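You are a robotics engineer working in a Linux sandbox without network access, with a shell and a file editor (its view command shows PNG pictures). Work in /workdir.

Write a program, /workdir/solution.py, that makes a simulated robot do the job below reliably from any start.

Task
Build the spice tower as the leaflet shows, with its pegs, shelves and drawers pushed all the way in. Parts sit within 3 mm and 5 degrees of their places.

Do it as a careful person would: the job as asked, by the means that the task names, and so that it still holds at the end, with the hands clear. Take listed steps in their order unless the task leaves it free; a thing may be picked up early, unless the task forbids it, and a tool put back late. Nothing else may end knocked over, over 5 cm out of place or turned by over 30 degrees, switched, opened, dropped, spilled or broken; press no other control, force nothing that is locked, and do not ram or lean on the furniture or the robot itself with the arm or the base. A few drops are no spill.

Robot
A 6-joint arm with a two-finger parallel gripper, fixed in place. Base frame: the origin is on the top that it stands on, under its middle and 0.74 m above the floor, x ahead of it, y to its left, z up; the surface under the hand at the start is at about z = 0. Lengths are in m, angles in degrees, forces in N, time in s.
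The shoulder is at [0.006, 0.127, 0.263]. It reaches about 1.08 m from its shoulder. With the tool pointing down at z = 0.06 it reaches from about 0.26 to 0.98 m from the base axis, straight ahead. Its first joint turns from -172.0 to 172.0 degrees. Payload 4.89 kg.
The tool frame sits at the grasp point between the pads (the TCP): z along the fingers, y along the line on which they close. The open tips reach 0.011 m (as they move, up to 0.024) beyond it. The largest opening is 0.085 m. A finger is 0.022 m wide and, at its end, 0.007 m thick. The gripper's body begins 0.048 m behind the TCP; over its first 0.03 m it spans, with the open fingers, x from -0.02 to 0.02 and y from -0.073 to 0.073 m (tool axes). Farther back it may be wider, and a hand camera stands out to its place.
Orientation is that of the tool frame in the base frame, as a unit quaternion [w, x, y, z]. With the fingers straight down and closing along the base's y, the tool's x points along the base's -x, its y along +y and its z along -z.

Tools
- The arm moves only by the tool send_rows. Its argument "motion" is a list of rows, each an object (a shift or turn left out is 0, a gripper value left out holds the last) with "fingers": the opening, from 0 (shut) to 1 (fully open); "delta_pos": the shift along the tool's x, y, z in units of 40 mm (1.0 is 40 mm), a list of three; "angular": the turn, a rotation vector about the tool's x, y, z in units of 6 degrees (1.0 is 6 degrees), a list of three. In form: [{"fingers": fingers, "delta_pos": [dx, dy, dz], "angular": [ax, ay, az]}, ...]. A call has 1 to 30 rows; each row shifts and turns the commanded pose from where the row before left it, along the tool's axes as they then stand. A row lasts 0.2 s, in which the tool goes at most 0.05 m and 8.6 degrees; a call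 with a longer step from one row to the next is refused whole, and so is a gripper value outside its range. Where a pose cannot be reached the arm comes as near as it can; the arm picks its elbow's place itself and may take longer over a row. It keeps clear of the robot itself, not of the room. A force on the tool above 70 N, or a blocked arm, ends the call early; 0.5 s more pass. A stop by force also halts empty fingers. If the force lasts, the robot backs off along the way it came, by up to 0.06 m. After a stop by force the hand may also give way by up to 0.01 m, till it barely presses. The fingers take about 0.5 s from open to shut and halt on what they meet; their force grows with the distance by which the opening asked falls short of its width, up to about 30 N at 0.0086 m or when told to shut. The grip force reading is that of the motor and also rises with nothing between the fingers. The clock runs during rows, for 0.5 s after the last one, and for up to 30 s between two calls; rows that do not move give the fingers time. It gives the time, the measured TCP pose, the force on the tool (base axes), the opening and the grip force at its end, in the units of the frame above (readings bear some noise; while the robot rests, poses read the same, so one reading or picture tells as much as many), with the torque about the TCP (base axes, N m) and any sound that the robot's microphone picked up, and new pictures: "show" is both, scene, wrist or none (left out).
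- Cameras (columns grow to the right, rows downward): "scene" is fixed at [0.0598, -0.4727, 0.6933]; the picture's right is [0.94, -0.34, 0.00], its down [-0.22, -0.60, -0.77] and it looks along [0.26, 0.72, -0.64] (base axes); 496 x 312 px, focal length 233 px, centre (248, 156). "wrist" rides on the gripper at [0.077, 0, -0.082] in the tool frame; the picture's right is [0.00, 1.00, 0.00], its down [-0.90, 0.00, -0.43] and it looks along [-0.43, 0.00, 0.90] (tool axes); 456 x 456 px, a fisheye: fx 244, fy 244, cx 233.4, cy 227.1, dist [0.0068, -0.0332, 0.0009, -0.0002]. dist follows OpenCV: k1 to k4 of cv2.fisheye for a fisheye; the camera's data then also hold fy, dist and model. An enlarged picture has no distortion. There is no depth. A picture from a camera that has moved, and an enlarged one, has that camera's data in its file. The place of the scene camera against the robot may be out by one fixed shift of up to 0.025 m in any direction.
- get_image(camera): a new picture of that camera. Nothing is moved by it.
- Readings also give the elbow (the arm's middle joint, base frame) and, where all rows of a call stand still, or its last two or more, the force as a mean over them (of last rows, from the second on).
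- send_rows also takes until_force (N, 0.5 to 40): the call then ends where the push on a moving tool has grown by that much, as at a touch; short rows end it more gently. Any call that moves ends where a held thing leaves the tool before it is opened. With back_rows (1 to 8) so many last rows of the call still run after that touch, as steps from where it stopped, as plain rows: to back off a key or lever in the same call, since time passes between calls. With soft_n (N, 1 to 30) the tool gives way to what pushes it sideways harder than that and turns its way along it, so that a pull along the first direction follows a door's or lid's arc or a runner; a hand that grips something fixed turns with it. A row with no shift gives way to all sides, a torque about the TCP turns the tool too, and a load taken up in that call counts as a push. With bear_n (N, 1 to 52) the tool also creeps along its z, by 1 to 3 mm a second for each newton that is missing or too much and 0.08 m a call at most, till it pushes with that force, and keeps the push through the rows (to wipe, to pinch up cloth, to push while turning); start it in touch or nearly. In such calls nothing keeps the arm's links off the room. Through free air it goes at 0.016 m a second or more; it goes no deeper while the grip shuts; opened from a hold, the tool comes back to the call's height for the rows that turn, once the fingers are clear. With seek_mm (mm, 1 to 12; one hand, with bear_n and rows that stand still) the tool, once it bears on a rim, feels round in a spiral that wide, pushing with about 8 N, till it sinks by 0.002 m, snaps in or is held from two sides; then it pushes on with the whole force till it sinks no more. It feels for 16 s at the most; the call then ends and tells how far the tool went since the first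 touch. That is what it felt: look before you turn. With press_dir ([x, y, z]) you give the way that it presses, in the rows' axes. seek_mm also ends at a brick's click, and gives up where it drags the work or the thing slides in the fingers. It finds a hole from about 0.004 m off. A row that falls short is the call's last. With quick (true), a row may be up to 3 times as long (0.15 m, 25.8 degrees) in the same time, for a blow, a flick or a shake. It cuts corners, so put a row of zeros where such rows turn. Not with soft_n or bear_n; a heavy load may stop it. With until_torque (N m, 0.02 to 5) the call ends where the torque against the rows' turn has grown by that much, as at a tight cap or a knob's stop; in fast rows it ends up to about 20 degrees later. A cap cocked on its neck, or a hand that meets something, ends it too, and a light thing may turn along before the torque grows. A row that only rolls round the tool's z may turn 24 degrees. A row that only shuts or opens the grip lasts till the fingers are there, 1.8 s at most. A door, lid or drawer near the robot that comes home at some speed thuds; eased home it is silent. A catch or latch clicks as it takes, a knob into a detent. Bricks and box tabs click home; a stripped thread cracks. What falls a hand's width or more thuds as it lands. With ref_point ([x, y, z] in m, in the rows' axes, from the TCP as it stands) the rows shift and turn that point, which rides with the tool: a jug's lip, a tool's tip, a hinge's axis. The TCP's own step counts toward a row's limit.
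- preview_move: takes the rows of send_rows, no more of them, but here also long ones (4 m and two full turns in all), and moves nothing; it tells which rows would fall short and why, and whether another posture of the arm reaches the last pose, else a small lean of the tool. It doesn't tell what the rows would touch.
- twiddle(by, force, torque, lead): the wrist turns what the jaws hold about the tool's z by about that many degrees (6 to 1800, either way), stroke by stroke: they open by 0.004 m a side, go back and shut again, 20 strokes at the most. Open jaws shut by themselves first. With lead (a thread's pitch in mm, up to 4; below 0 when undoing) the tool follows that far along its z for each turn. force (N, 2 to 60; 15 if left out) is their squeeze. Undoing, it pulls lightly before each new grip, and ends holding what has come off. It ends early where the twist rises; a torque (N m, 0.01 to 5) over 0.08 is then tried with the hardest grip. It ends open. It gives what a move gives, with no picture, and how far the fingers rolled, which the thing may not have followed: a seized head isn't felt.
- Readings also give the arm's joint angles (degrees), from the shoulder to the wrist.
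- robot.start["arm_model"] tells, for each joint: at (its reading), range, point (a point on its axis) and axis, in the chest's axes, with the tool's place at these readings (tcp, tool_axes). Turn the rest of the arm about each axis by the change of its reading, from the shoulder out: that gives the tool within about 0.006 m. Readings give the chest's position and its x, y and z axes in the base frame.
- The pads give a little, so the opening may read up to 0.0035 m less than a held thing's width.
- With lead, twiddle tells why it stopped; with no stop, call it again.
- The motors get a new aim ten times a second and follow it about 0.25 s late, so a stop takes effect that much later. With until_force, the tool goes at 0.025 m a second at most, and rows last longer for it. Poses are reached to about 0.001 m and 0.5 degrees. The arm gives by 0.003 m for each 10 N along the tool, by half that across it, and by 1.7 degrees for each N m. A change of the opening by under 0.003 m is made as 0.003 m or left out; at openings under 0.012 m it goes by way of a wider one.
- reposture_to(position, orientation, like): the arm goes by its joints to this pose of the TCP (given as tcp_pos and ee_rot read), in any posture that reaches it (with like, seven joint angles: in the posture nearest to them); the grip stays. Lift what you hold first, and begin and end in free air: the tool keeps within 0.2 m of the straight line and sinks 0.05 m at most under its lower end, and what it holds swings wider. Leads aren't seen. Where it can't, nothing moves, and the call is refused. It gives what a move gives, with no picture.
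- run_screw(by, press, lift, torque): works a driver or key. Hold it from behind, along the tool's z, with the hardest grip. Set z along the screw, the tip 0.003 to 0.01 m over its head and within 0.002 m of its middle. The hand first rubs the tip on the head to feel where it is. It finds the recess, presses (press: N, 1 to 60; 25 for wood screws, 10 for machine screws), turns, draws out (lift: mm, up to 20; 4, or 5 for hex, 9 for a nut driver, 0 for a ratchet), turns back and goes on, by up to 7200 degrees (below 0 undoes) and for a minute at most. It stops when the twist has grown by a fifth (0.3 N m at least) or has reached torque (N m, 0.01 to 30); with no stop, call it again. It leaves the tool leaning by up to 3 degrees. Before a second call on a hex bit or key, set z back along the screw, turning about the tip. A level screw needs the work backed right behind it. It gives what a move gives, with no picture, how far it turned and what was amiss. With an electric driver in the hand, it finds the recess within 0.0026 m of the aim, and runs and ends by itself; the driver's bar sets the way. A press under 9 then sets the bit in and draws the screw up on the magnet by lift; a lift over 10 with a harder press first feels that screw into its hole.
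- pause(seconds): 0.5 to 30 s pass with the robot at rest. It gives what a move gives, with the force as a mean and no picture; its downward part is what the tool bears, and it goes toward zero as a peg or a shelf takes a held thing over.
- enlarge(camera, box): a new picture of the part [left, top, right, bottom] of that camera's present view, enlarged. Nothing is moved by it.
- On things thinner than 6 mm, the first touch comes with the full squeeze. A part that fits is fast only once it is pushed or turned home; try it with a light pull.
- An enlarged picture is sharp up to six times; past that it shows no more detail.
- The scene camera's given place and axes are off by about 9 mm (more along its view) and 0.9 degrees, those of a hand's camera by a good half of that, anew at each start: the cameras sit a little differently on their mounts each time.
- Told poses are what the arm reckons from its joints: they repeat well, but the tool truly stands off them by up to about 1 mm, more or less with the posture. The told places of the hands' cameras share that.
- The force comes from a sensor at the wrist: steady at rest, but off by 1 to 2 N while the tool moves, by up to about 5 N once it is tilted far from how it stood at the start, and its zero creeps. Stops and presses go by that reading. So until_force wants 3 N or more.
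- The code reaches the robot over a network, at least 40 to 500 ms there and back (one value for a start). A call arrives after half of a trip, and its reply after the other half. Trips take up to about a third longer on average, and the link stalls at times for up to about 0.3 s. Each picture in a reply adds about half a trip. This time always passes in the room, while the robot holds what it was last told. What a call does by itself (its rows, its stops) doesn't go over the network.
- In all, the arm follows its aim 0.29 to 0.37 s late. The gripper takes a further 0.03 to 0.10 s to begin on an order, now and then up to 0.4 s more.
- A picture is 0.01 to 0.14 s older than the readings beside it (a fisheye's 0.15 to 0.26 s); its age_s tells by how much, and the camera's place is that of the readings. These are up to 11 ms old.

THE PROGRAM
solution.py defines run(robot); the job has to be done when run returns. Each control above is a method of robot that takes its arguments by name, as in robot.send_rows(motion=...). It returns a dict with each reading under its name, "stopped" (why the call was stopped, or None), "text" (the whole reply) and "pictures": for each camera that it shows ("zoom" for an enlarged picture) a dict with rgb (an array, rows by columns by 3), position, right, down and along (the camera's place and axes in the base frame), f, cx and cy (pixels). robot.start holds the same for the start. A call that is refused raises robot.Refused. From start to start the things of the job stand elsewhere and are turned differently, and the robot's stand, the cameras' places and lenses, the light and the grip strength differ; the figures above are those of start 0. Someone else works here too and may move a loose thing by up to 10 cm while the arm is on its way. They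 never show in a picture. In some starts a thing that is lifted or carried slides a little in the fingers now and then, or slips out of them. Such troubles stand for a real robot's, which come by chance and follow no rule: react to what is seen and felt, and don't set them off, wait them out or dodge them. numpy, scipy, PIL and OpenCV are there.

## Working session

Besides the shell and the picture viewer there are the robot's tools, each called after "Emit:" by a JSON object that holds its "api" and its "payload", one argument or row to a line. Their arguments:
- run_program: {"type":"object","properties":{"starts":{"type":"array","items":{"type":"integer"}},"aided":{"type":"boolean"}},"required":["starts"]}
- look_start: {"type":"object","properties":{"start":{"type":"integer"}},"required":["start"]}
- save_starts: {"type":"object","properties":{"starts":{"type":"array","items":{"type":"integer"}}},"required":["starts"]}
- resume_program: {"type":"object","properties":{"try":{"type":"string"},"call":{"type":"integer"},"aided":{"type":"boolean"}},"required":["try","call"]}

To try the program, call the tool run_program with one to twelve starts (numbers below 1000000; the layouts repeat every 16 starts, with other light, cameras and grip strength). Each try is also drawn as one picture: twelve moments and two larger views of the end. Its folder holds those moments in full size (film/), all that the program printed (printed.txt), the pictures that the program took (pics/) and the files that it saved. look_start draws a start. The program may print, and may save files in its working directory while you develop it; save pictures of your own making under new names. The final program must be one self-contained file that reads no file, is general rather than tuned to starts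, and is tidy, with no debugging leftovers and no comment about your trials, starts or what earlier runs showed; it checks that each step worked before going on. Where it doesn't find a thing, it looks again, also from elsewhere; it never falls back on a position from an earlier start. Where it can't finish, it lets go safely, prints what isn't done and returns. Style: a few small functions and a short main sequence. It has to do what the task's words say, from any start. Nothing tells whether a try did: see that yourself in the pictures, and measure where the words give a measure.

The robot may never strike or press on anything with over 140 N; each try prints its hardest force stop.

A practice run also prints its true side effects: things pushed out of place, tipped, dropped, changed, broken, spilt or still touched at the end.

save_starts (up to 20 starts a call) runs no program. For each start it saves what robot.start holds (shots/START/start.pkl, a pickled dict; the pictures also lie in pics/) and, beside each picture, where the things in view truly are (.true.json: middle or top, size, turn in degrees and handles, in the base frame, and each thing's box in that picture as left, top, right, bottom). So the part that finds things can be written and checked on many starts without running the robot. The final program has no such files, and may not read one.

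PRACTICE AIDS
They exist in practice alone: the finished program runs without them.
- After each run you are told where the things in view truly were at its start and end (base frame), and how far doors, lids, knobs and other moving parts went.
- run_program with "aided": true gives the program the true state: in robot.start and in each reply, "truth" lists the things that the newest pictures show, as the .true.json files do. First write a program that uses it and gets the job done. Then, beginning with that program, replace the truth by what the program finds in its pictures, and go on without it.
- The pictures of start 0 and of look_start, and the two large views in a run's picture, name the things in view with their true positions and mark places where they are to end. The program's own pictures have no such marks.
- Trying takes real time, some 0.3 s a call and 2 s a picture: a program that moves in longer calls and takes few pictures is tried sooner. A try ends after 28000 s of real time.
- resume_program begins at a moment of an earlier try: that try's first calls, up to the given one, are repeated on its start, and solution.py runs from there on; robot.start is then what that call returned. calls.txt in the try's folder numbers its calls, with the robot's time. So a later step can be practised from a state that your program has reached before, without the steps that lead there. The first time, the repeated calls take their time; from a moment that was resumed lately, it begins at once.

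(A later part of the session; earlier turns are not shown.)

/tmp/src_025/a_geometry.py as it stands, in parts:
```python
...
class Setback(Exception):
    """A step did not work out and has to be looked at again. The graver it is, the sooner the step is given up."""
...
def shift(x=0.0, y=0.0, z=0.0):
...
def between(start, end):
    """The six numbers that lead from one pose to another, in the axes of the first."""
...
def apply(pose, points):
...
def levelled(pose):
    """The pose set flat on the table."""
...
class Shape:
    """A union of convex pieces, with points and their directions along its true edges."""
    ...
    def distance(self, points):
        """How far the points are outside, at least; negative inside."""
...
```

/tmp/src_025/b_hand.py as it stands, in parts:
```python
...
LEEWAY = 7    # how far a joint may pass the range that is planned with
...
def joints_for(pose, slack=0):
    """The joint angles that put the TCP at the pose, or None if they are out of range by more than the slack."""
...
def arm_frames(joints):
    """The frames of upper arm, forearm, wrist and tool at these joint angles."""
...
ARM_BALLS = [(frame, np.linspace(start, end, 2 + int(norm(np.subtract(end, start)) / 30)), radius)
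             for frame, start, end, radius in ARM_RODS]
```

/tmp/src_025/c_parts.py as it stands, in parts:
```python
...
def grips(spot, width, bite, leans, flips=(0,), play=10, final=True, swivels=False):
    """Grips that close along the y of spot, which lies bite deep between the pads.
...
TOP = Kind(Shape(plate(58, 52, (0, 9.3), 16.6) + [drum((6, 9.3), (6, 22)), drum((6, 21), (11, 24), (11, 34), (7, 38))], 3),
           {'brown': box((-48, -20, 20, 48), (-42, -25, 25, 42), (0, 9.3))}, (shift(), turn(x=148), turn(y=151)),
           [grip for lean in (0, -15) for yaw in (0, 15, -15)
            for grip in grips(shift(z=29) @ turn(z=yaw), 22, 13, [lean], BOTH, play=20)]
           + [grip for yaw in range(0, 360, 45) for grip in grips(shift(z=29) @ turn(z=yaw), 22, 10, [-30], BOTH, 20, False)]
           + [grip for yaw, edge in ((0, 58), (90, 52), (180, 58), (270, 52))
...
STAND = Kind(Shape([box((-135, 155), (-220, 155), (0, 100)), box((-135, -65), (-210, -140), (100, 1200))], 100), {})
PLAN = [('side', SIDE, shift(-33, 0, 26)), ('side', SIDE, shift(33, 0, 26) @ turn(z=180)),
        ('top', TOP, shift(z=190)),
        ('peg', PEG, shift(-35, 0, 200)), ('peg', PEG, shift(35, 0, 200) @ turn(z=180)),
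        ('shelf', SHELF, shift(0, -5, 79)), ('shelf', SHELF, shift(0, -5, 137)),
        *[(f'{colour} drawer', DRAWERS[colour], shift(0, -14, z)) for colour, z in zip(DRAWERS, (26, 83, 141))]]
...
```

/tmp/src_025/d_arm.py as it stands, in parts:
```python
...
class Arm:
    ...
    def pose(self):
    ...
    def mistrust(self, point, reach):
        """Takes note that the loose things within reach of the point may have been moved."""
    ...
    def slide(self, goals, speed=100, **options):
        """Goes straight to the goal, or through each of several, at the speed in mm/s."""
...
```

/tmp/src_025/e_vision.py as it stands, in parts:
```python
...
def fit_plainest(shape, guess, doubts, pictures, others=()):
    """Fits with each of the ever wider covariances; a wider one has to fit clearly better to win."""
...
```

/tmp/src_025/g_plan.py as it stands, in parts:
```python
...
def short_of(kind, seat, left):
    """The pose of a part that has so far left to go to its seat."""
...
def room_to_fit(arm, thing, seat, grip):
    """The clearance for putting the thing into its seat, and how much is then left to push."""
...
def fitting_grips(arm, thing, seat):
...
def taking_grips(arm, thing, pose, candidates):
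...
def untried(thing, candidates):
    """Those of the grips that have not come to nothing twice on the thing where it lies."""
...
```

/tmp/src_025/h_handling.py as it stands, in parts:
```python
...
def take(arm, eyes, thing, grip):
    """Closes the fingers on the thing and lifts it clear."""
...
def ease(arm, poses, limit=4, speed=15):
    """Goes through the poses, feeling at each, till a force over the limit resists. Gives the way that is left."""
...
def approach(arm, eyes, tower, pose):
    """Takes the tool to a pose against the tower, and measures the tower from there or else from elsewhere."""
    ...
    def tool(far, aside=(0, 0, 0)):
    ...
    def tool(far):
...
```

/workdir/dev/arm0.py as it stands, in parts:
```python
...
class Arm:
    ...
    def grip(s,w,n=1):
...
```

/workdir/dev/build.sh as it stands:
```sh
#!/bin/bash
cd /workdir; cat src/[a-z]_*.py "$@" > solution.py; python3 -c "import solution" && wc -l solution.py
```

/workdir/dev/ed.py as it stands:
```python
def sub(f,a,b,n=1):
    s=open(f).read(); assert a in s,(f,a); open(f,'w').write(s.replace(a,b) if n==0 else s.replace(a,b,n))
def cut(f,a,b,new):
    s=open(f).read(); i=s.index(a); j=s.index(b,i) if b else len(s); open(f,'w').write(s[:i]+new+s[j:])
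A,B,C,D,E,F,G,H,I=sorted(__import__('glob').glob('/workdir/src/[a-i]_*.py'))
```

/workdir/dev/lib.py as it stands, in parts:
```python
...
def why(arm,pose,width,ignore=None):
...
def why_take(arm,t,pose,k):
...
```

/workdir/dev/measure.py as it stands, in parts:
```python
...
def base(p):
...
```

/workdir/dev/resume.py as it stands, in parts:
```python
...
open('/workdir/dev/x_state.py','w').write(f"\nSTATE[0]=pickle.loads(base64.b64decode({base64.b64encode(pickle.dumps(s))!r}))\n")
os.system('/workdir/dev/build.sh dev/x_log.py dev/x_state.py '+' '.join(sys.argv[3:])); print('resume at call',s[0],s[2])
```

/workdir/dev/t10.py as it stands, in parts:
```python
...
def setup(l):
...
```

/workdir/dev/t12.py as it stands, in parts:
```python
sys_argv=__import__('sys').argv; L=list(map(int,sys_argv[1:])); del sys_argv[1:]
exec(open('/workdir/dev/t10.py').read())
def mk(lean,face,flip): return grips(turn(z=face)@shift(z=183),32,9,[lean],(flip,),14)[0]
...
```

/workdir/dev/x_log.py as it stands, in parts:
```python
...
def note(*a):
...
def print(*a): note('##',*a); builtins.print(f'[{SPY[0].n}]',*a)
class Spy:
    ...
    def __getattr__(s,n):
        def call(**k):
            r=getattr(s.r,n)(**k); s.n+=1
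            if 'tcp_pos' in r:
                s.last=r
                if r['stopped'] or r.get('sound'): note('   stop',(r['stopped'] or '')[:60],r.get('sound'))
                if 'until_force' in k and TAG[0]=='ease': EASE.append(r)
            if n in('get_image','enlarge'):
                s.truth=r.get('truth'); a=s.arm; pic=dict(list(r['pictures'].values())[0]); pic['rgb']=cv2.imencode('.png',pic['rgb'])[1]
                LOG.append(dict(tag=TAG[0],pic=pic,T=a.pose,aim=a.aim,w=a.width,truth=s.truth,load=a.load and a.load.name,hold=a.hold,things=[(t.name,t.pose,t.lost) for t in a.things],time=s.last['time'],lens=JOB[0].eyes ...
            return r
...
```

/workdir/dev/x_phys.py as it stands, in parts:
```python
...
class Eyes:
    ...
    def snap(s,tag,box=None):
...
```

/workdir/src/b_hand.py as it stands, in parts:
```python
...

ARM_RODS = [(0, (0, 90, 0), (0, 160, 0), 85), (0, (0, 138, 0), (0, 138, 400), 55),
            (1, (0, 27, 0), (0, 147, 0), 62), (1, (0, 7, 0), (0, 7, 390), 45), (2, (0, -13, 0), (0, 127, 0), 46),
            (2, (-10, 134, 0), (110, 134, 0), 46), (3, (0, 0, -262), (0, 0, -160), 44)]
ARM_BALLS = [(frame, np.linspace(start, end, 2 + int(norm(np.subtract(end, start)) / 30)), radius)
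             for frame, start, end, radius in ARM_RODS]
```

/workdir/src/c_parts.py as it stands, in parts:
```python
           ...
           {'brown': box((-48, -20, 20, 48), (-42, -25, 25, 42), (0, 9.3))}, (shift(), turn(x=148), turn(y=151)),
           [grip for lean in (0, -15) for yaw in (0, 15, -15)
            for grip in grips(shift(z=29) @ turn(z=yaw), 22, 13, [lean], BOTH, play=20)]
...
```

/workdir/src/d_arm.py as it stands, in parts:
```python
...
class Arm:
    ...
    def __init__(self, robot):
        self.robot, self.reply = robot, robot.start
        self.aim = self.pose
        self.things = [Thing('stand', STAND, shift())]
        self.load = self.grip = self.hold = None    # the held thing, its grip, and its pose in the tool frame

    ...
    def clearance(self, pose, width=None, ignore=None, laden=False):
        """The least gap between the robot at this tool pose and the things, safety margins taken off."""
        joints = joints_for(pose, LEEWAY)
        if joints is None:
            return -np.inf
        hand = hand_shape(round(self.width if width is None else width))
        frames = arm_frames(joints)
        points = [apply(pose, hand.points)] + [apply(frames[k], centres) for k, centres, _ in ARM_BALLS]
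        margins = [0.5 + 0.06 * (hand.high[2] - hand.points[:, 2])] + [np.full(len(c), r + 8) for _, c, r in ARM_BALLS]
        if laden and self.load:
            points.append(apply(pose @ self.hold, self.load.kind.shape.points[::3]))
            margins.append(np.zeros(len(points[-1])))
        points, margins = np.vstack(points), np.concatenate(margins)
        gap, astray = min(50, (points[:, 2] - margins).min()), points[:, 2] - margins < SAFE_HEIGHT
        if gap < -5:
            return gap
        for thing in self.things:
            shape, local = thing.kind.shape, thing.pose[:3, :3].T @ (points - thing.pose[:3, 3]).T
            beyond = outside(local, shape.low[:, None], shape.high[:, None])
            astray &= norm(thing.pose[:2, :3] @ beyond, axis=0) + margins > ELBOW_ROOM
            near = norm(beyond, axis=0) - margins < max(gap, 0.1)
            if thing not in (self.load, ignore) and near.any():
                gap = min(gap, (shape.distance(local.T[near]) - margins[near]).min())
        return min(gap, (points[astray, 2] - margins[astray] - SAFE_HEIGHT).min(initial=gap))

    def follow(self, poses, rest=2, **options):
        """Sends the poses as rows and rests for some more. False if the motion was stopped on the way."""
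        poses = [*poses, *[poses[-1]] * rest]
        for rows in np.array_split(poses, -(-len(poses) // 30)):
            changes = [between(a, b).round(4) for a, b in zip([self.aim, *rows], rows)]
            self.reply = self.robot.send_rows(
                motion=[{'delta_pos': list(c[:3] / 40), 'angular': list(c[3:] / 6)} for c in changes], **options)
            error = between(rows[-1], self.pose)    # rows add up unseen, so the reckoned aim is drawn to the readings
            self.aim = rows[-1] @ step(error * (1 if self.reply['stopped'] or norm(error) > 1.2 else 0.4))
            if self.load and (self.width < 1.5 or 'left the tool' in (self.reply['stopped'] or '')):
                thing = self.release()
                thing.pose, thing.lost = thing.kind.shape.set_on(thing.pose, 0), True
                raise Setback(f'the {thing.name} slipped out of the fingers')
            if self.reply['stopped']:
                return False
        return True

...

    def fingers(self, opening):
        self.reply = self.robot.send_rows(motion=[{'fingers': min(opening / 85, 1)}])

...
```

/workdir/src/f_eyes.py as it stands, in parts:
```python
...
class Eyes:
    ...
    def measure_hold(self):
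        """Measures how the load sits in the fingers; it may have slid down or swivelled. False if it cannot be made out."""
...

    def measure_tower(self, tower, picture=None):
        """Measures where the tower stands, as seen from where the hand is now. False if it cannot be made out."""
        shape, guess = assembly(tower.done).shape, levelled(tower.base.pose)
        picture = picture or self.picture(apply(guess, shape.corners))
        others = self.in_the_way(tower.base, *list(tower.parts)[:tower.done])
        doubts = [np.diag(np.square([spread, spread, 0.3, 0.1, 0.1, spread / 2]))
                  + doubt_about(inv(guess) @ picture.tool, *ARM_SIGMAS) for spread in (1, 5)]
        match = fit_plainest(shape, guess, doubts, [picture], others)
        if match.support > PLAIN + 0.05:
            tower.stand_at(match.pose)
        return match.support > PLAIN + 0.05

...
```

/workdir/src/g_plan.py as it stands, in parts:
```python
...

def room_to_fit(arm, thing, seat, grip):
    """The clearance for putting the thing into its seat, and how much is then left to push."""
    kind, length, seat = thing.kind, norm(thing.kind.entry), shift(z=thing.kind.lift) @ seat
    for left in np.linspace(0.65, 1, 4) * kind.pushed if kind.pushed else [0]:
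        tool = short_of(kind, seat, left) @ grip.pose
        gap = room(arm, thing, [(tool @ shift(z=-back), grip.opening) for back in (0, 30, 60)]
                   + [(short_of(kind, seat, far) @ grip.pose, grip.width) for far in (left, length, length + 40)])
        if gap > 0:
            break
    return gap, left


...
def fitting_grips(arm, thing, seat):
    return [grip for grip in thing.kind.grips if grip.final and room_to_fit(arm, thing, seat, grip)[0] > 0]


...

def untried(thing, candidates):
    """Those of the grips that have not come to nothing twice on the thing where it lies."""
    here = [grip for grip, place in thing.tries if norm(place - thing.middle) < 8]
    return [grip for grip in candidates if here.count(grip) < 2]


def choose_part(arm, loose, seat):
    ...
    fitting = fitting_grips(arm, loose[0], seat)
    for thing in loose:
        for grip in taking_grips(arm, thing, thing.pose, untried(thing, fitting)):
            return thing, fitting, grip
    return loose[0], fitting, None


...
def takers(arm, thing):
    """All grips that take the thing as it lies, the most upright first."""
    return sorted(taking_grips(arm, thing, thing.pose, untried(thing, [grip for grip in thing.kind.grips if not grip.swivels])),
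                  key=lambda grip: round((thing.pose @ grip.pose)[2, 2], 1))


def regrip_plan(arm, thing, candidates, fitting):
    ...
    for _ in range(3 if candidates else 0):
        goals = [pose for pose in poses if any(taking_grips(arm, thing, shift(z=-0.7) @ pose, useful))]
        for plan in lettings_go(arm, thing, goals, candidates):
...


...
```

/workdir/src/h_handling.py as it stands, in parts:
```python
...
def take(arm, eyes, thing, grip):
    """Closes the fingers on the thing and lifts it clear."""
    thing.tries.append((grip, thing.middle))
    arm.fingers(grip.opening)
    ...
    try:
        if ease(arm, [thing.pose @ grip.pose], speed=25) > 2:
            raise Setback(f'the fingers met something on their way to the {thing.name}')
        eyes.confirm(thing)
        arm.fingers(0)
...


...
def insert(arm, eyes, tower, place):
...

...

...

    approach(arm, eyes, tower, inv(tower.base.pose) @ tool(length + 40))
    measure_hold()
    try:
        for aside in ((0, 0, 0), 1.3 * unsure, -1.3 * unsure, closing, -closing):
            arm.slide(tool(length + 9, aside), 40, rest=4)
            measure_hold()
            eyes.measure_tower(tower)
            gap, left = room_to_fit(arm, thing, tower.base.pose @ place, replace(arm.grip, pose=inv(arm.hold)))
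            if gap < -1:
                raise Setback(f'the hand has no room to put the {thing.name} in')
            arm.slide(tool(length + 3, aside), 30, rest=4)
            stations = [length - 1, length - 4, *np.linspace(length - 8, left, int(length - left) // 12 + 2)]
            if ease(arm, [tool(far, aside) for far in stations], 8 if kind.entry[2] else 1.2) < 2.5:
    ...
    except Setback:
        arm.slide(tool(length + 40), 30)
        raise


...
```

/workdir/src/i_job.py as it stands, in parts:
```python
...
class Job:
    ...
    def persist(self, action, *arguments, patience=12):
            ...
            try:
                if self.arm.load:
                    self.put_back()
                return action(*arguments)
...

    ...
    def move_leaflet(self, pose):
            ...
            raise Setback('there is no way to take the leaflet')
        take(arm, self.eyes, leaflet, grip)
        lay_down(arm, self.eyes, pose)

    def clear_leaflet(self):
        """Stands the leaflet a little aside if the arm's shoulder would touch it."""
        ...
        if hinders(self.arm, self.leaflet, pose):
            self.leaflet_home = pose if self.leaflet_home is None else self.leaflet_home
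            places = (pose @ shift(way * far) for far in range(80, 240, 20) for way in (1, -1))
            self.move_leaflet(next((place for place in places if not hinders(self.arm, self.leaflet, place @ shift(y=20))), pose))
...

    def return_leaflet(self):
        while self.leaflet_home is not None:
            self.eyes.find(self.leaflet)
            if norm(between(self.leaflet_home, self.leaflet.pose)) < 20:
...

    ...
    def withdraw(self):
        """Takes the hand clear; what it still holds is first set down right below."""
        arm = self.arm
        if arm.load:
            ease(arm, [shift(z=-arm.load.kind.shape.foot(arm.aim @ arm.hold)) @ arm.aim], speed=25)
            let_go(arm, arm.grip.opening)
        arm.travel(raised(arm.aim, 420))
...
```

```bash
cd /workdir; python3 - <<'EOF'
exec(open('dev/ed.py').read())
cut(B,'ARM_RODS = [','ARM_BALLS','''ARM_RODS = [(0, (0, 90, 0), (0, 160, 0), 85), (0, (0, 138, 0), (0, 138, 400), 68),    # frame, ends and radius
            (1, (0, 27, 0), (0, 147, 0), 78), (1, (0, 7, 0), (0, 7, 390), 58), (2, (0, -13, 0), (0, 127, 0), 64),
            (2, (-10, 134, 0), (110, 134, 0), 60), (3, (0, 0, -262), (0, 0, -215), 58), (3, (0, 0, -200), (0, 0, -160), 46)]
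''')
# follow: falling short / leaning counts as a stop; haven
sub(D,'''        self.aim = self.pose
        self.things''','''        self.aim = self.haven = self.pose           # where the tool was sent last, and last within the joints' ranges
        self.things''')
sub(D,'''            if self.load and (self.width < 1.5''','''            if joints_for(self.aim, LEEWAY) is not None:
                self.haven = self.aim
            if self.load and (self.width < 1.5''')
sub(D,'''            if self.reply['stopped']:
                return False
''','''            if self.reply['stopped'] or norm(error) > 8 or 'leant' in self.reply['text']:
                return False
''')
sub(D,'''"""Sends the poses as rows and rests for some more. False if the motion was stopped on the way."""''','''"""Sends the poses as rows and rests for some more. False if the arm was stopped, fell short or met something."""''')
sub(D,'''    def fingers(self, opening):''','''    def recover(self):
        """Comes back from a pose at the very end of the arm's reach."""
        if self.haven is not self.aim:
            self.slide(self.haven, 40)

    def fingers(self, opening):''')
sub(I,'''            try:
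                if self.arm.load:''','''            try:
                self.arm.recover()
                if self.arm.load:''')
sub(I,'''        arm = self.arm
        if arm.load:
            ease(arm''','''        arm = self.arm
        arm.recover()
        if arm.load:
            ease(arm''')
# reach reserve
sub(G,'''def room_to_fit(arm, thing, seat, grip):''','''def room_to_fit(arm, thing, seat, grip, run_up=40):''')
sub(G,'''for far in (left, length, length + 40)])''','''for far in (left, length, length + run_up)])''')
sub(G,'''    return [grip for grip in thing.kind.grips if grip.final and room_to_fit(arm, thing, seat, grip)[0] > 0]
''','''    """The grips with which the thing can be put into its seat; those that take a stretched arm come last."""
    start = short_of(thing.kind, seat, norm(thing.kind.entry) + 40)
    return sorted((grip for grip in thing.kind.grips if grip.final and room_to_fit(arm, thing, seat, grip)[0] > 0),
                  key=lambda grip: joints_for(start @ grip.pose, LEEWAY)[2] < 36)
''')
sub(G,'''def untried(thing, candidates):
    """Those of the grips that have not come to nothing twice on the thing where it lies."""
    here = [grip for grip, place in thing.tries if norm(place - thing.middle) < 8]
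''','''def untried(thing, pose, candidates):
    """Those of the grips that have not come to nothing twice on the thing at this pose."""
    here = [grip for grip, place in thing.tries if norm(between(place, pose)) < 8]
''')
sub(G,'untried(thing, fitting)','untried(thing, thing.pose, fitting)')
sub(G,'''    return sorted(taking_grips(arm, thing, thing.pose, untried(thing, [grip for grip in thing.kind.grips if not grip.swivels])),
                  key=lambda grip: round((thing.pose @ grip.pose)[2, 2], 1))''','''    firm = untried(thing, thing.pose, [grip for grip in thing.kind.grips if not grip.swivels])
    return sorted(taking_grips(arm, thing, thing.pose, firm), key=lambda grip: round((thing.pose @ grip.pose)[2, 2], 1))''')
sub(G,'''shift(z=-0.7) @ pose, useful))]''','''shift(z=-0.7) @ pose, untried(thing, pose, useful)))]''')
sub(H,'thing.tries.append((grip, thing.middle))','thing.tries.append((grip, thing.pose))')
sub(H,'''> 2:
            raise Setback(f'the fingers met''','''> 2:
            arm.mistrust(thing.middle, 130)
            raise Setback(f'the fingers met''')
sub(H,'''    approach(arm, eyes, tower, inv(tower.base.pose) @ tool(length + 40))
    measure_hold()
    try:
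        for aside in ((0, 0, 0), 1.3 * unsure, -1.3 * unsure, closing, -closing):
            arm.slide(tool(length + 9, aside), 40, rest=4)
            measure_hold()
            eyes.measure_tower(tower)
            gap, left = room_to_fit(arm, thing, tower.base.pose @ place, replace(arm.grip, pose=inv(arm.hold)))
            if gap < -1:
                raise Setback(f'the hand has no room to put the {thing.name} in')
''','''    approach(arm, eyes, tower, inv(tower.base.pose) @ tool(length + 40))
    start = arm.aim
    measure_hold()
    try:
        for aside in ((0, 0, 0), 1.3 * unsure, -1.3 * unsure, closing, -closing):
            arm.slide(tool(length + 9, aside), 40, rest=4)
            measure_hold()
            eyes.measure_tower(tower, spreads=(1, 2))
            gap, left = room_to_fit(arm, thing, tower.base.pose @ place, replace(arm.grip, pose=inv(arm.hold)), 3)
            if gap < -1:
                raise Setback(f'the hand has no room to put the {thing.name} in')
''')
sub(H,'''        arm.slide(tool(length + 40), 30)
''','''        arm.slide([tool(length + 9), start], 30)
''')
sub(F,'def measure_tower(self, tower, picture=None):','def measure_tower(self, tower, picture=None, spreads=(1, 5)):')
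sub(F,'for spread in (1, 5)]\n        match = fit_plainest(shape, guess, doubts, [picture], others)','for spread in spreads]\n        match = fit_plainest(shape, guess, doubts, [picture], others)')
sub('dev/x_log.py',"""                if 'until_force' in k""","""                for l in r['text'].split('\\n'):
                    if 'leant' in l or 'out of reach' in l: note('## text',l[:150])
                if 'until_force' in k""")
EOF
grep -n "tries" src/*.py | cut -c1-160; dev/build.sh dev/x_log.py; cat dev/t10.py; (timeout 550 python3 dev/t10.py 0 10 0 1 2 3 4 5 6 7 > /tmp/o1 2>&1 &  timeout 550 python3 dev/t10.py 0 10 8 9 10 11 12 13 14 15 > /tmp/o2 2>&1; wait); cat /tmp/o1 /tmp/o2
```

```text
src/c_parts.py:32:    tries: list = field(default_factory=list)  # the grips that were tried on it, each with where it lay
src/g_plan.py:90:    here = [grip for grip, place in thing.tries if norm(between(place, pose)) < 8]
src/h_handling.py:14:    thing.tries.append((grip, thing.pose))
1922 solution.py
"t10.py n_random steps layout... : dry run of the whole plan incl. regrips, with random drops at these steps (e.g. 0,1,4)"
exec(open('/workdir/dev/lib.py').read())
import os
np.set_printoptions(precision=0,suppress=True,linewidth=200)
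def settle(kind,pose):
    lie=max(kind.lies[:1 if kind is TOP and pose[2,2]>0 else 99],key=lambda l:l[2,:3]@pose[2,:3]); R=(pose@inv(lie))
    return shift(*apply(pose,kind.shape.middle)[:2],0)@turn(z=heading(R))@lying(kind.shape,lie,24 if kind is SIDE and kind.shape.foot(pose)>23 else 8*(kind.shape.foot(pose)>7.5))
def ways_ok(arm,t,g,goal):
    "is there a way to the grip and from there to the goal pose of the thing"
    arm.aim=HUB; arm.load=None; r=''
    arm.reply=dict(arm.reply,grip_width=g.opening/1000)
    if not arm.way_to(t.pose@g.pose@shift(z=-60)): r+='!to'
    arm.reply=dict(arm.reply,grip_width=g.width/1000)
    arm.aim=lifting(t,t.pose,g)[-1]@g.pose; arm.load,arm.grip,arm.hold=t,g,inv(g.pose)
    if not arm.way_to(goal@g.pose): r+='!from'
    arm.load=None
    if r: t.tries+=[(g,t.middle)]*2
    return r
def chain(arm,loose,seat):
    out=[]
    for _ in range(7):
        t,fitting,g=choose_part(arm,loose,seat)
        if g:
            r=ways_ok(arm,t,g,short_of(t.kind,seat,norm(t.kind.entry)+40)); out.append(f'G{t.kind.grips.index(g)}'+r)
            if r: continue
            return t,out
        for t in loose:
            p=regrip_plan(arm,t,takers(arm,t),fitting)
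            if p:
                r=ways_ok(arm,t,p[0],lifting(t,p[1],p[0])[-1]); out.append(f'r{t.kind.grips.index(p[0])}'+r)
                if not r: t.pose=settle(t.kind,p[1])
                break
        else:
            t=loose[0]; p=shove_plan(arm,t)
            if not p: break
            d=(p[1]-p[0])[:3,3]; t.pose=shift(*unit(d)*(norm(d)-8))@t.pose; out.append('S')
    return loose[0],out+['NONE']
def setup(l):
    arm=Arm(Fake(l)); T=layout(l); T.sort(key=lambda t:t.name!='panel board'); arm.things+=T; g={t.name:t for t in T}
    home=g['leaflet'].pose
    for d in (0,80,-80,100,-100,140,-140,180,-180):
        if not hinders(arm,g['leaflet'],home@shift(y=20*(d!=0))@shift(d)): break
    g['leaflet'].pose=home@shift(d); b=g['base']; f=f'/tmp/site{l}.pkl'
    if not os.path.exists(f): pickle.dump(b.pose if workable(arm,b.pose,3) else choose_site(arm,b)[1],open(f,'wb'))
    b.pose=pickle.load(open(f,'rb'))
    return arm,T,g
if __name__=='__main__' and len(sys.argv)>3:
  steps=[int(x) for x in sys.argv[2].split(',')]
  for l in map(int,sys.argv[3:]):
    rng=np.random.default_rng(l)
    arm,T,g=setup(l); t0=time.time(); left=list(T); out=[]; extra=[]
    site=g['base'].pose; stage=staged(arm, arm.things + [Thing('tower', assembly(3), site)])
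    for t in T*3:
        fitting = [grip for name, _, place in PLAN[3:] if name == t.name for grip in fitting_grips(stage, t, site @ place)]
        if fitting and not any(taking_grips(stage, t, t.pose, fitting if t.kind is PEG else t.kind.grips)):
            p=regrip_plan(stage,t,takers(arm,t),fitting); out.append(f"e-{t.name[:2]}{p and t.kind.grips.index(p[0])}")
            if p: t.pose=settle(t.kind,p[1])
    for n,(name,kind,place) in enumerate(PLAN):
        seat=g['base'].pose@place; loose=[t for t in left if t.name==name]
        for k in range(int(sys.argv[1]) if n in steps else 0):
            t=loose[0]; keep=t.pose
            for _ in range(200):
                li=rng.integers(len(kind.lies)) if kind is not SIDE else 2+rng.integers(2); f=rng.uniform(0,.9); xy=keep[:2,3]*(1-f)+f*seat[:2,3]+rng.normal(0,35,2)
                t.pose=shift(*xy)@turn(z=rng.uniform(0,360))@lying(kind.shape,kind.lies[li],0)
                if os.environ.get('MOVE'):
                    li=0; t.pose=keep; xy=t.middle[:2]+turn(z=rng.uniform(0,360))[:2,0]*rng.uniform(30,100)
                    if inland(arm,xy)<-45: continue
                    t.pose=shift(*xy)@turn(z=heading(keep))@lying(kind.shape,kind.lies[0],0)
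                onb=any((b.kind.shape.distance(apply(inv(b.pose)@t.pose,kind.shape.points))<0).any() for b in T if b.name in BOARDS)
                t.pose=shift(z=8*onb)@t.pose
                if free_space(arm,replace(t,name='x') if 0 else t,shift(z=.5)@t.pose)>0.5: break
            p0=t.pose; t1=time.time(); d=norm(xy-site[:2,3]); extra.append(f'{name[:2]}{li}@{d:.0f}:'+''.join(chain(arm,[t],seat)[1])+(f'({time.time()-t1:.0f}s)' if time.time()-t1>8 else ''))
            if 'NONE' in extra[-1]: cv2.imwrite(f'/tmp/fail_{l}_{n}_{k}.png',plan_view(T,site[:3,3],[(kind.shape,p0,(0,0,255)),(kind.shape,t.pose,(0,200,0)),(FORECOURT,site,(255,0,255))])); pickle.dump([(u.name,p0 if u is t else u.pose,u is t) for u in T],open(f'/tmp/fail_{l}_{n}_{k}.pkl','wb'))
            t.pose=keep; t.tries.clear()
        t,c=chain(arm,loose,seat); out.append(name[:2]+':'+''.join(c)); left.remove(t); t.pose=seat
    print(l,*out,round(time.time()-t0),*(['\n   ']+extra if extra else []),flush=True)
0 e-pe41 e-pe30 si:G0 si:G6 to:G0 pe:G0 pe:G0 sh:G1 sh:G1 gr:r2G0 ye:G1 bl:r2G1 28
1 e-pe0 si:G0 si:G6 to:G6 pe:G0 pe:G0 sh:G1 sh:G1 gr:G1 ye:G1 bl:G1 16
2 e-pe82 si:G0 si:G2 to:G0 pe:G0 pe:G0 sh:G1 sh:G1 gr:r2G0 ye:r26G0 bl:G1 22
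3 e-pe41 e-ye16 si:G0 si:G2 to:G0 pe:G0 pe:G0 sh:G1 sh:G1 gr:r2G1 ye:G1 bl:G1 21
4 e-pe31 si:G0 si:G2 to:G0 pe:G0 pe:G0 sh:G2 sh:G1 gr:r2G0 ye:r8G0 bl:G1 19
5 si:G0 si:G2 to:G0 pe:G0 pe:G1 sh:G0 sh:r33G2 gr:G1 ye:r2G0 bl:G1 17
6 e-pe32 si:G0 si:G2 to:G0 pe:G0 pe:G0 sh:G1 sh:G1 gr:r2G0 ye:G0 bl:r2G1 21
7 e-pe32 si:G0 si:G6 to:G0 pe:G0 pe:G0 sh:G2 sh:G1 gr:r2G0 ye:r14G0 bl:G1 20
8 e-pe104 e-pe41 si:G0 si:G6 to:G0 pe:G0 pe:G0 sh:G1 sh:r13G2 gr:G1 ye:r2G1 bl:G1 38
9 e-pe104 e-pe40 si:G0 si:G6 to:G0 pe:G0 pe:G0 sh:G1 sh:G1 gr:G1 ye:r2G1 bl:G1 39
10 e-pe0 e-pe0 si:G0 si:G8 to:G0 pe:G0 pe:G0 sh:G1 sh:G1 gr:G1 ye:G1 bl:G1 21
11 si:G0 si:G2 to:r16G8 pe:G0 pe:G0 sh:G0 sh:r13r13G2 gr:G1 ye:r2G1 bl:G1 20
12 si:G0 si:G2 to:r22G10 pe:G0 pe:G0 sh:G1 sh:r3G2 gr:G1 ye:G1 bl:G1 13
13 si:G0 si:G6 to:G0 pe:G0 pe:G0 sh:G1 sh:r33G2 gr:G1 ye:r2G0 bl:G1 15
14 e-pe174 si:G0 si:G6 to:G0 pe:G0 pe:G0 sh:G1 sh:r13r33G2 gr:r2G0 ye:r2G0 bl:G1 27
15 e-pe30 si:G0 si:G0 to:G0 pe:G0 pe:G0 sh:G1 sh:G1 gr:r2G0 ye:r6G0 bl:r2G1 22
```

```bash
cd /workdir; python3 - <<'EOF'
exec(open('dev/ed.py').read())
cut(B,'ARM_RODS = [','ARM_BALLS','''ARM_RODS = [(0, (0, 90, 0), (0, 160, 0), 93), (0, (0, 138, 0), (0, 138, 400), 72),    # frame, ends, radius to keep free
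            (1, (0, 27, 0), (0, 147, 0), 78), (1, (0, 7, 0), (0, 7, 390), 62), (2, (0, -13, 0), (0, 27, 0), 69),
            (2, (0, 27, 0), (0, 127, 0), 62), (2, (-10, 134, 0), (110, 134, 0), 62), (3, (0, 0, -262), (0, 0, -160), 59)]
''')
sub(D,'np.full(len(c), r + 8) for _, c, r in ARM_BALLS','np.full(len(centres), radius) for _, centres, radius in ARM_BALLS')
EOF
sed -i 's/t.tries+=\[(g,t.middle)\]/t.tries+=[(g,t.pose)]/' dev/t10.py; cat > /tmp/a.py <<'EOF'
exec(open('/workdir/dev/snap.py').read())
np.set_printoptions(precision=1,suppress=True,linewidth=200)
for q in ([-109.9, 19.0, 124.8, 144.3, 89.5, 37.5],[-104.3,29.9,131.4,172.5,100.3,42.2],[-103.3,19.3,132.3,162.9,99.8,43.3]):
  F=arm_frames(np.array(q))
  print([[round(Shape([p],50).distance(apply(F[k],c)).min()) for k,c,r in ARM_BALLS] for p in STAND.shape.pieces[1:]])
EOF
python3 /tmp/a.py; (timeout 550 python3 dev/t10.py 0 10 4 5 8 11 > /tmp/o1 2>&1 &  timeout 550 python3 dev/t10.py 0 10 12 13 14 > /tmp/o2 2>&1; wait); cat /tmp/o1 /tmp/o2
```

```text
[[236, 210, 103, 53, 133, 149, 216, 292]]
[[243, 210, 99, 76, 118, 141, 224, 286]]
[[244, 229, 119, 80, 112, 137, 224, 282]]
4 e-pe31 si:G0 si:G2 to:G0 pe:G0 pe:G0 sh:G2 sh:G1 gr:r2G0 ye:r8G0 bl:G1 22
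5 si:G0 si:G2 to:G0 pe:G0 pe:G1 sh:G2 sh:G0 gr:G1 ye:r2G0 bl:G1 13
8 e-pe104 e-pe41 si:G0 si:G6 to:G0 pe:G0 pe:G0 sh:G2 sh:G1 gr:G1 ye:r2G0 bl:G1 33
11 si:G0 si:G2 to:r16G6 pe:G0 pe:G0 sh:G0 sh:r3G2 gr:G1 ye:r2G1 bl:G1 17
12 si:G0 si:G2 to:G10 pe:G0 pe:G0 sh:G1 sh:r3G2 gr:G1 ye:G0 bl:G0 12
13 si:G0 si:G6 to:G0 pe:G0 pe:G0 sh:G1 sh:r33Sr33G2 gr:G1 ye:r2G0 bl:G1 23
14 e-pe174 si:G0 si:G6 to:G0 pe:G0 pe:G0 sh:G1 sh:r13G2 gr:r2G0 ye:r2G0 bl:G1 26
```

```bash
cd /workdir; sed -n '/^def why_take/,/^def /p' dev/lib.py | head -8; cat > /tmp/a.py <<'EOF'
import sys; sys.argv=sys.argv[:1]
exec(open('/workdir/dev/t10.py').read())
arm,T,g=setup(11); site=g['base'].pose
for s,pl in zip([t for t in T if t.name=='side'],PLAN): s.pose=site@pl[2]
t=g['top']; print([TOP.grips.index(x) for x in fitting_grips(arm,t,site@PLAN[2][2])])
for k in range(12): print(k,why_take(arm,t,t.pose,k), [why(arm,short_of(TOP,site@PLAN[2][2],f)@TOP.grips[k].pose,22,t) for f in (0,76)])
for l in (13,14,11):
  arm,T,g=setup(l); site=g['base'].pose; left=list(T)
  for n,_,pl in PLAN[:5]:
    t=[t for t in left if t.name==n][0]; left.remove(t); t.pose=site@pl
  for t in T:
    if t.name=='shelf': print(l,t.middle,[why_take(arm,t,t.pose,k) for k in range(3)])
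EOF
python3 /tmp/a.py
```

```text
def why_take(arm,t,pose,k):
    tool=pose@k.pose
    for i,(p,w) in enumerate([(tool,k.width),(shift(z=25)@tool,k.width)]+[(tool@shift(z=-b),k.opening) for b in (0,30,60)]):
        r=why(arm,p,w,t)
        if r: return f'{i}:{r}'
    return 'ok' 
def survey_log(l): return pickle.load(open(survey_dir(l)+'/log.pkl','rb'))
[0, 1, 2, 4, 5, 6, 7, 8, 10, 11]Traceback (most recent call last):
  File "/tmp/a.py", line 6, in <module>
    for k in range(12): print(k,why_take(arm,t,t.pose,k), [why(arm,short_of(TOP,site@PLAN[2][2],f)@TOP.grips[k].pose,22,t) for f in (0,76)])
                                ~~~~~~~~^^^^^^^^^^^^^^^^
  File "<string>", line 39, in why_take
AttributeError: 'int' object has no attribute 'pose'
```

```bash
cd /workdir; sed -i 's/why_take(arm,t,t.pose,k)/why_take(arm,t,t.pose,t.kind.grips[k])/g' /tmp/a.py; python3 /tmp/a.py
```

```text
[0, 1, 2, 4, 5, 6, 7, 8, 10, 11]
0 0:stand-7 ['', '']
1 0:stand-7 ['', '']
2 0:stand-7 ['', '']
3 0:stand-7 ['ik[(6, -177)]', 'ik[(6, -177)]']
4 0:stand-7 ['', '']
5 0:stand-7 ['', '']
6 0:stand-26 ['', '']
7 0:stand-26 ['', '']
8 0:stand-19 ['', '']
9 0:stand-19 ['ik[(6, -177)]', 'ik[(6, -177)]']
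10 0:stand-33 ['', '']
11 0:stand-33 ['', '']
13 [ 652. -329.   24.] ['0:side-6,peg-1,green drawer-2,blue drawer-6', '0:side-9,peg-1,top-5', '0:side-1']
13 [ 762. -335.   24.] ['0:green drawer-0', 'ok', 'ok']
14 [ 633. -377.   24.] ['0:side-8,peg-3,green drawer-1,blue drawer-6', '0:side-9,top-7', '0:side-2']
14 [ 742. -389.   24.] ['0:green drawer-1,yellow drawer-1', 'ok', 'ok']
11 [ 587. -307.   24.] ['0:side-13,peg-6,green drawer-1,blue drawer-6', '0:side-10,top-11', '0:side-4,top-3']
11 [ 696. -327.   24.] ['ok', 'ok', 'ok']
```

```bash
cd /workdir; python3 - <<'EOF'
exec(open('dev/ed.py').read())
sub(C,'[grip for lean in (0, -15) for yaw in (0, 15, -15)','[grip for lean in (0, -15, 15) for yaw in (0, 15, -15)')
sub(I,'''        take(arm, self.eyes, leaflet, grip)
''','''        take(arm, self.eyes, leaflet, grip)
        if self.leaflet_home is None:
            self.leaflet_home = levelled(leaflet.pose)
''')
sub(I,'''            self.leaflet_home = pose if self.leaflet_home is None else self.leaflet_home
''','')
sub(I,'''        while self.leaflet_home is not None:
''','''        for _ in range(3 * (self.leaflet_home is not None)):
''')
EOF
dev/build.sh dev/x_log.py; timeout 550 python3 dev/t10.py 0 10 11 12; rm -rf /tmp/src_031; cp -r src /tmp/src_031
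```

```text
1923 solution.py
11 si:G0 si:G2 to:G12 pe:G0 pe:G0 sh:G0 sh:r3G2 gr:G1 ye:r2G1 bl:G1 16
12 si:G0 si:G2 to:G10 pe:G0 pe:G0 sh:G1 sh:r3G2 gr:G1 ye:G0 bl:G0 10
```

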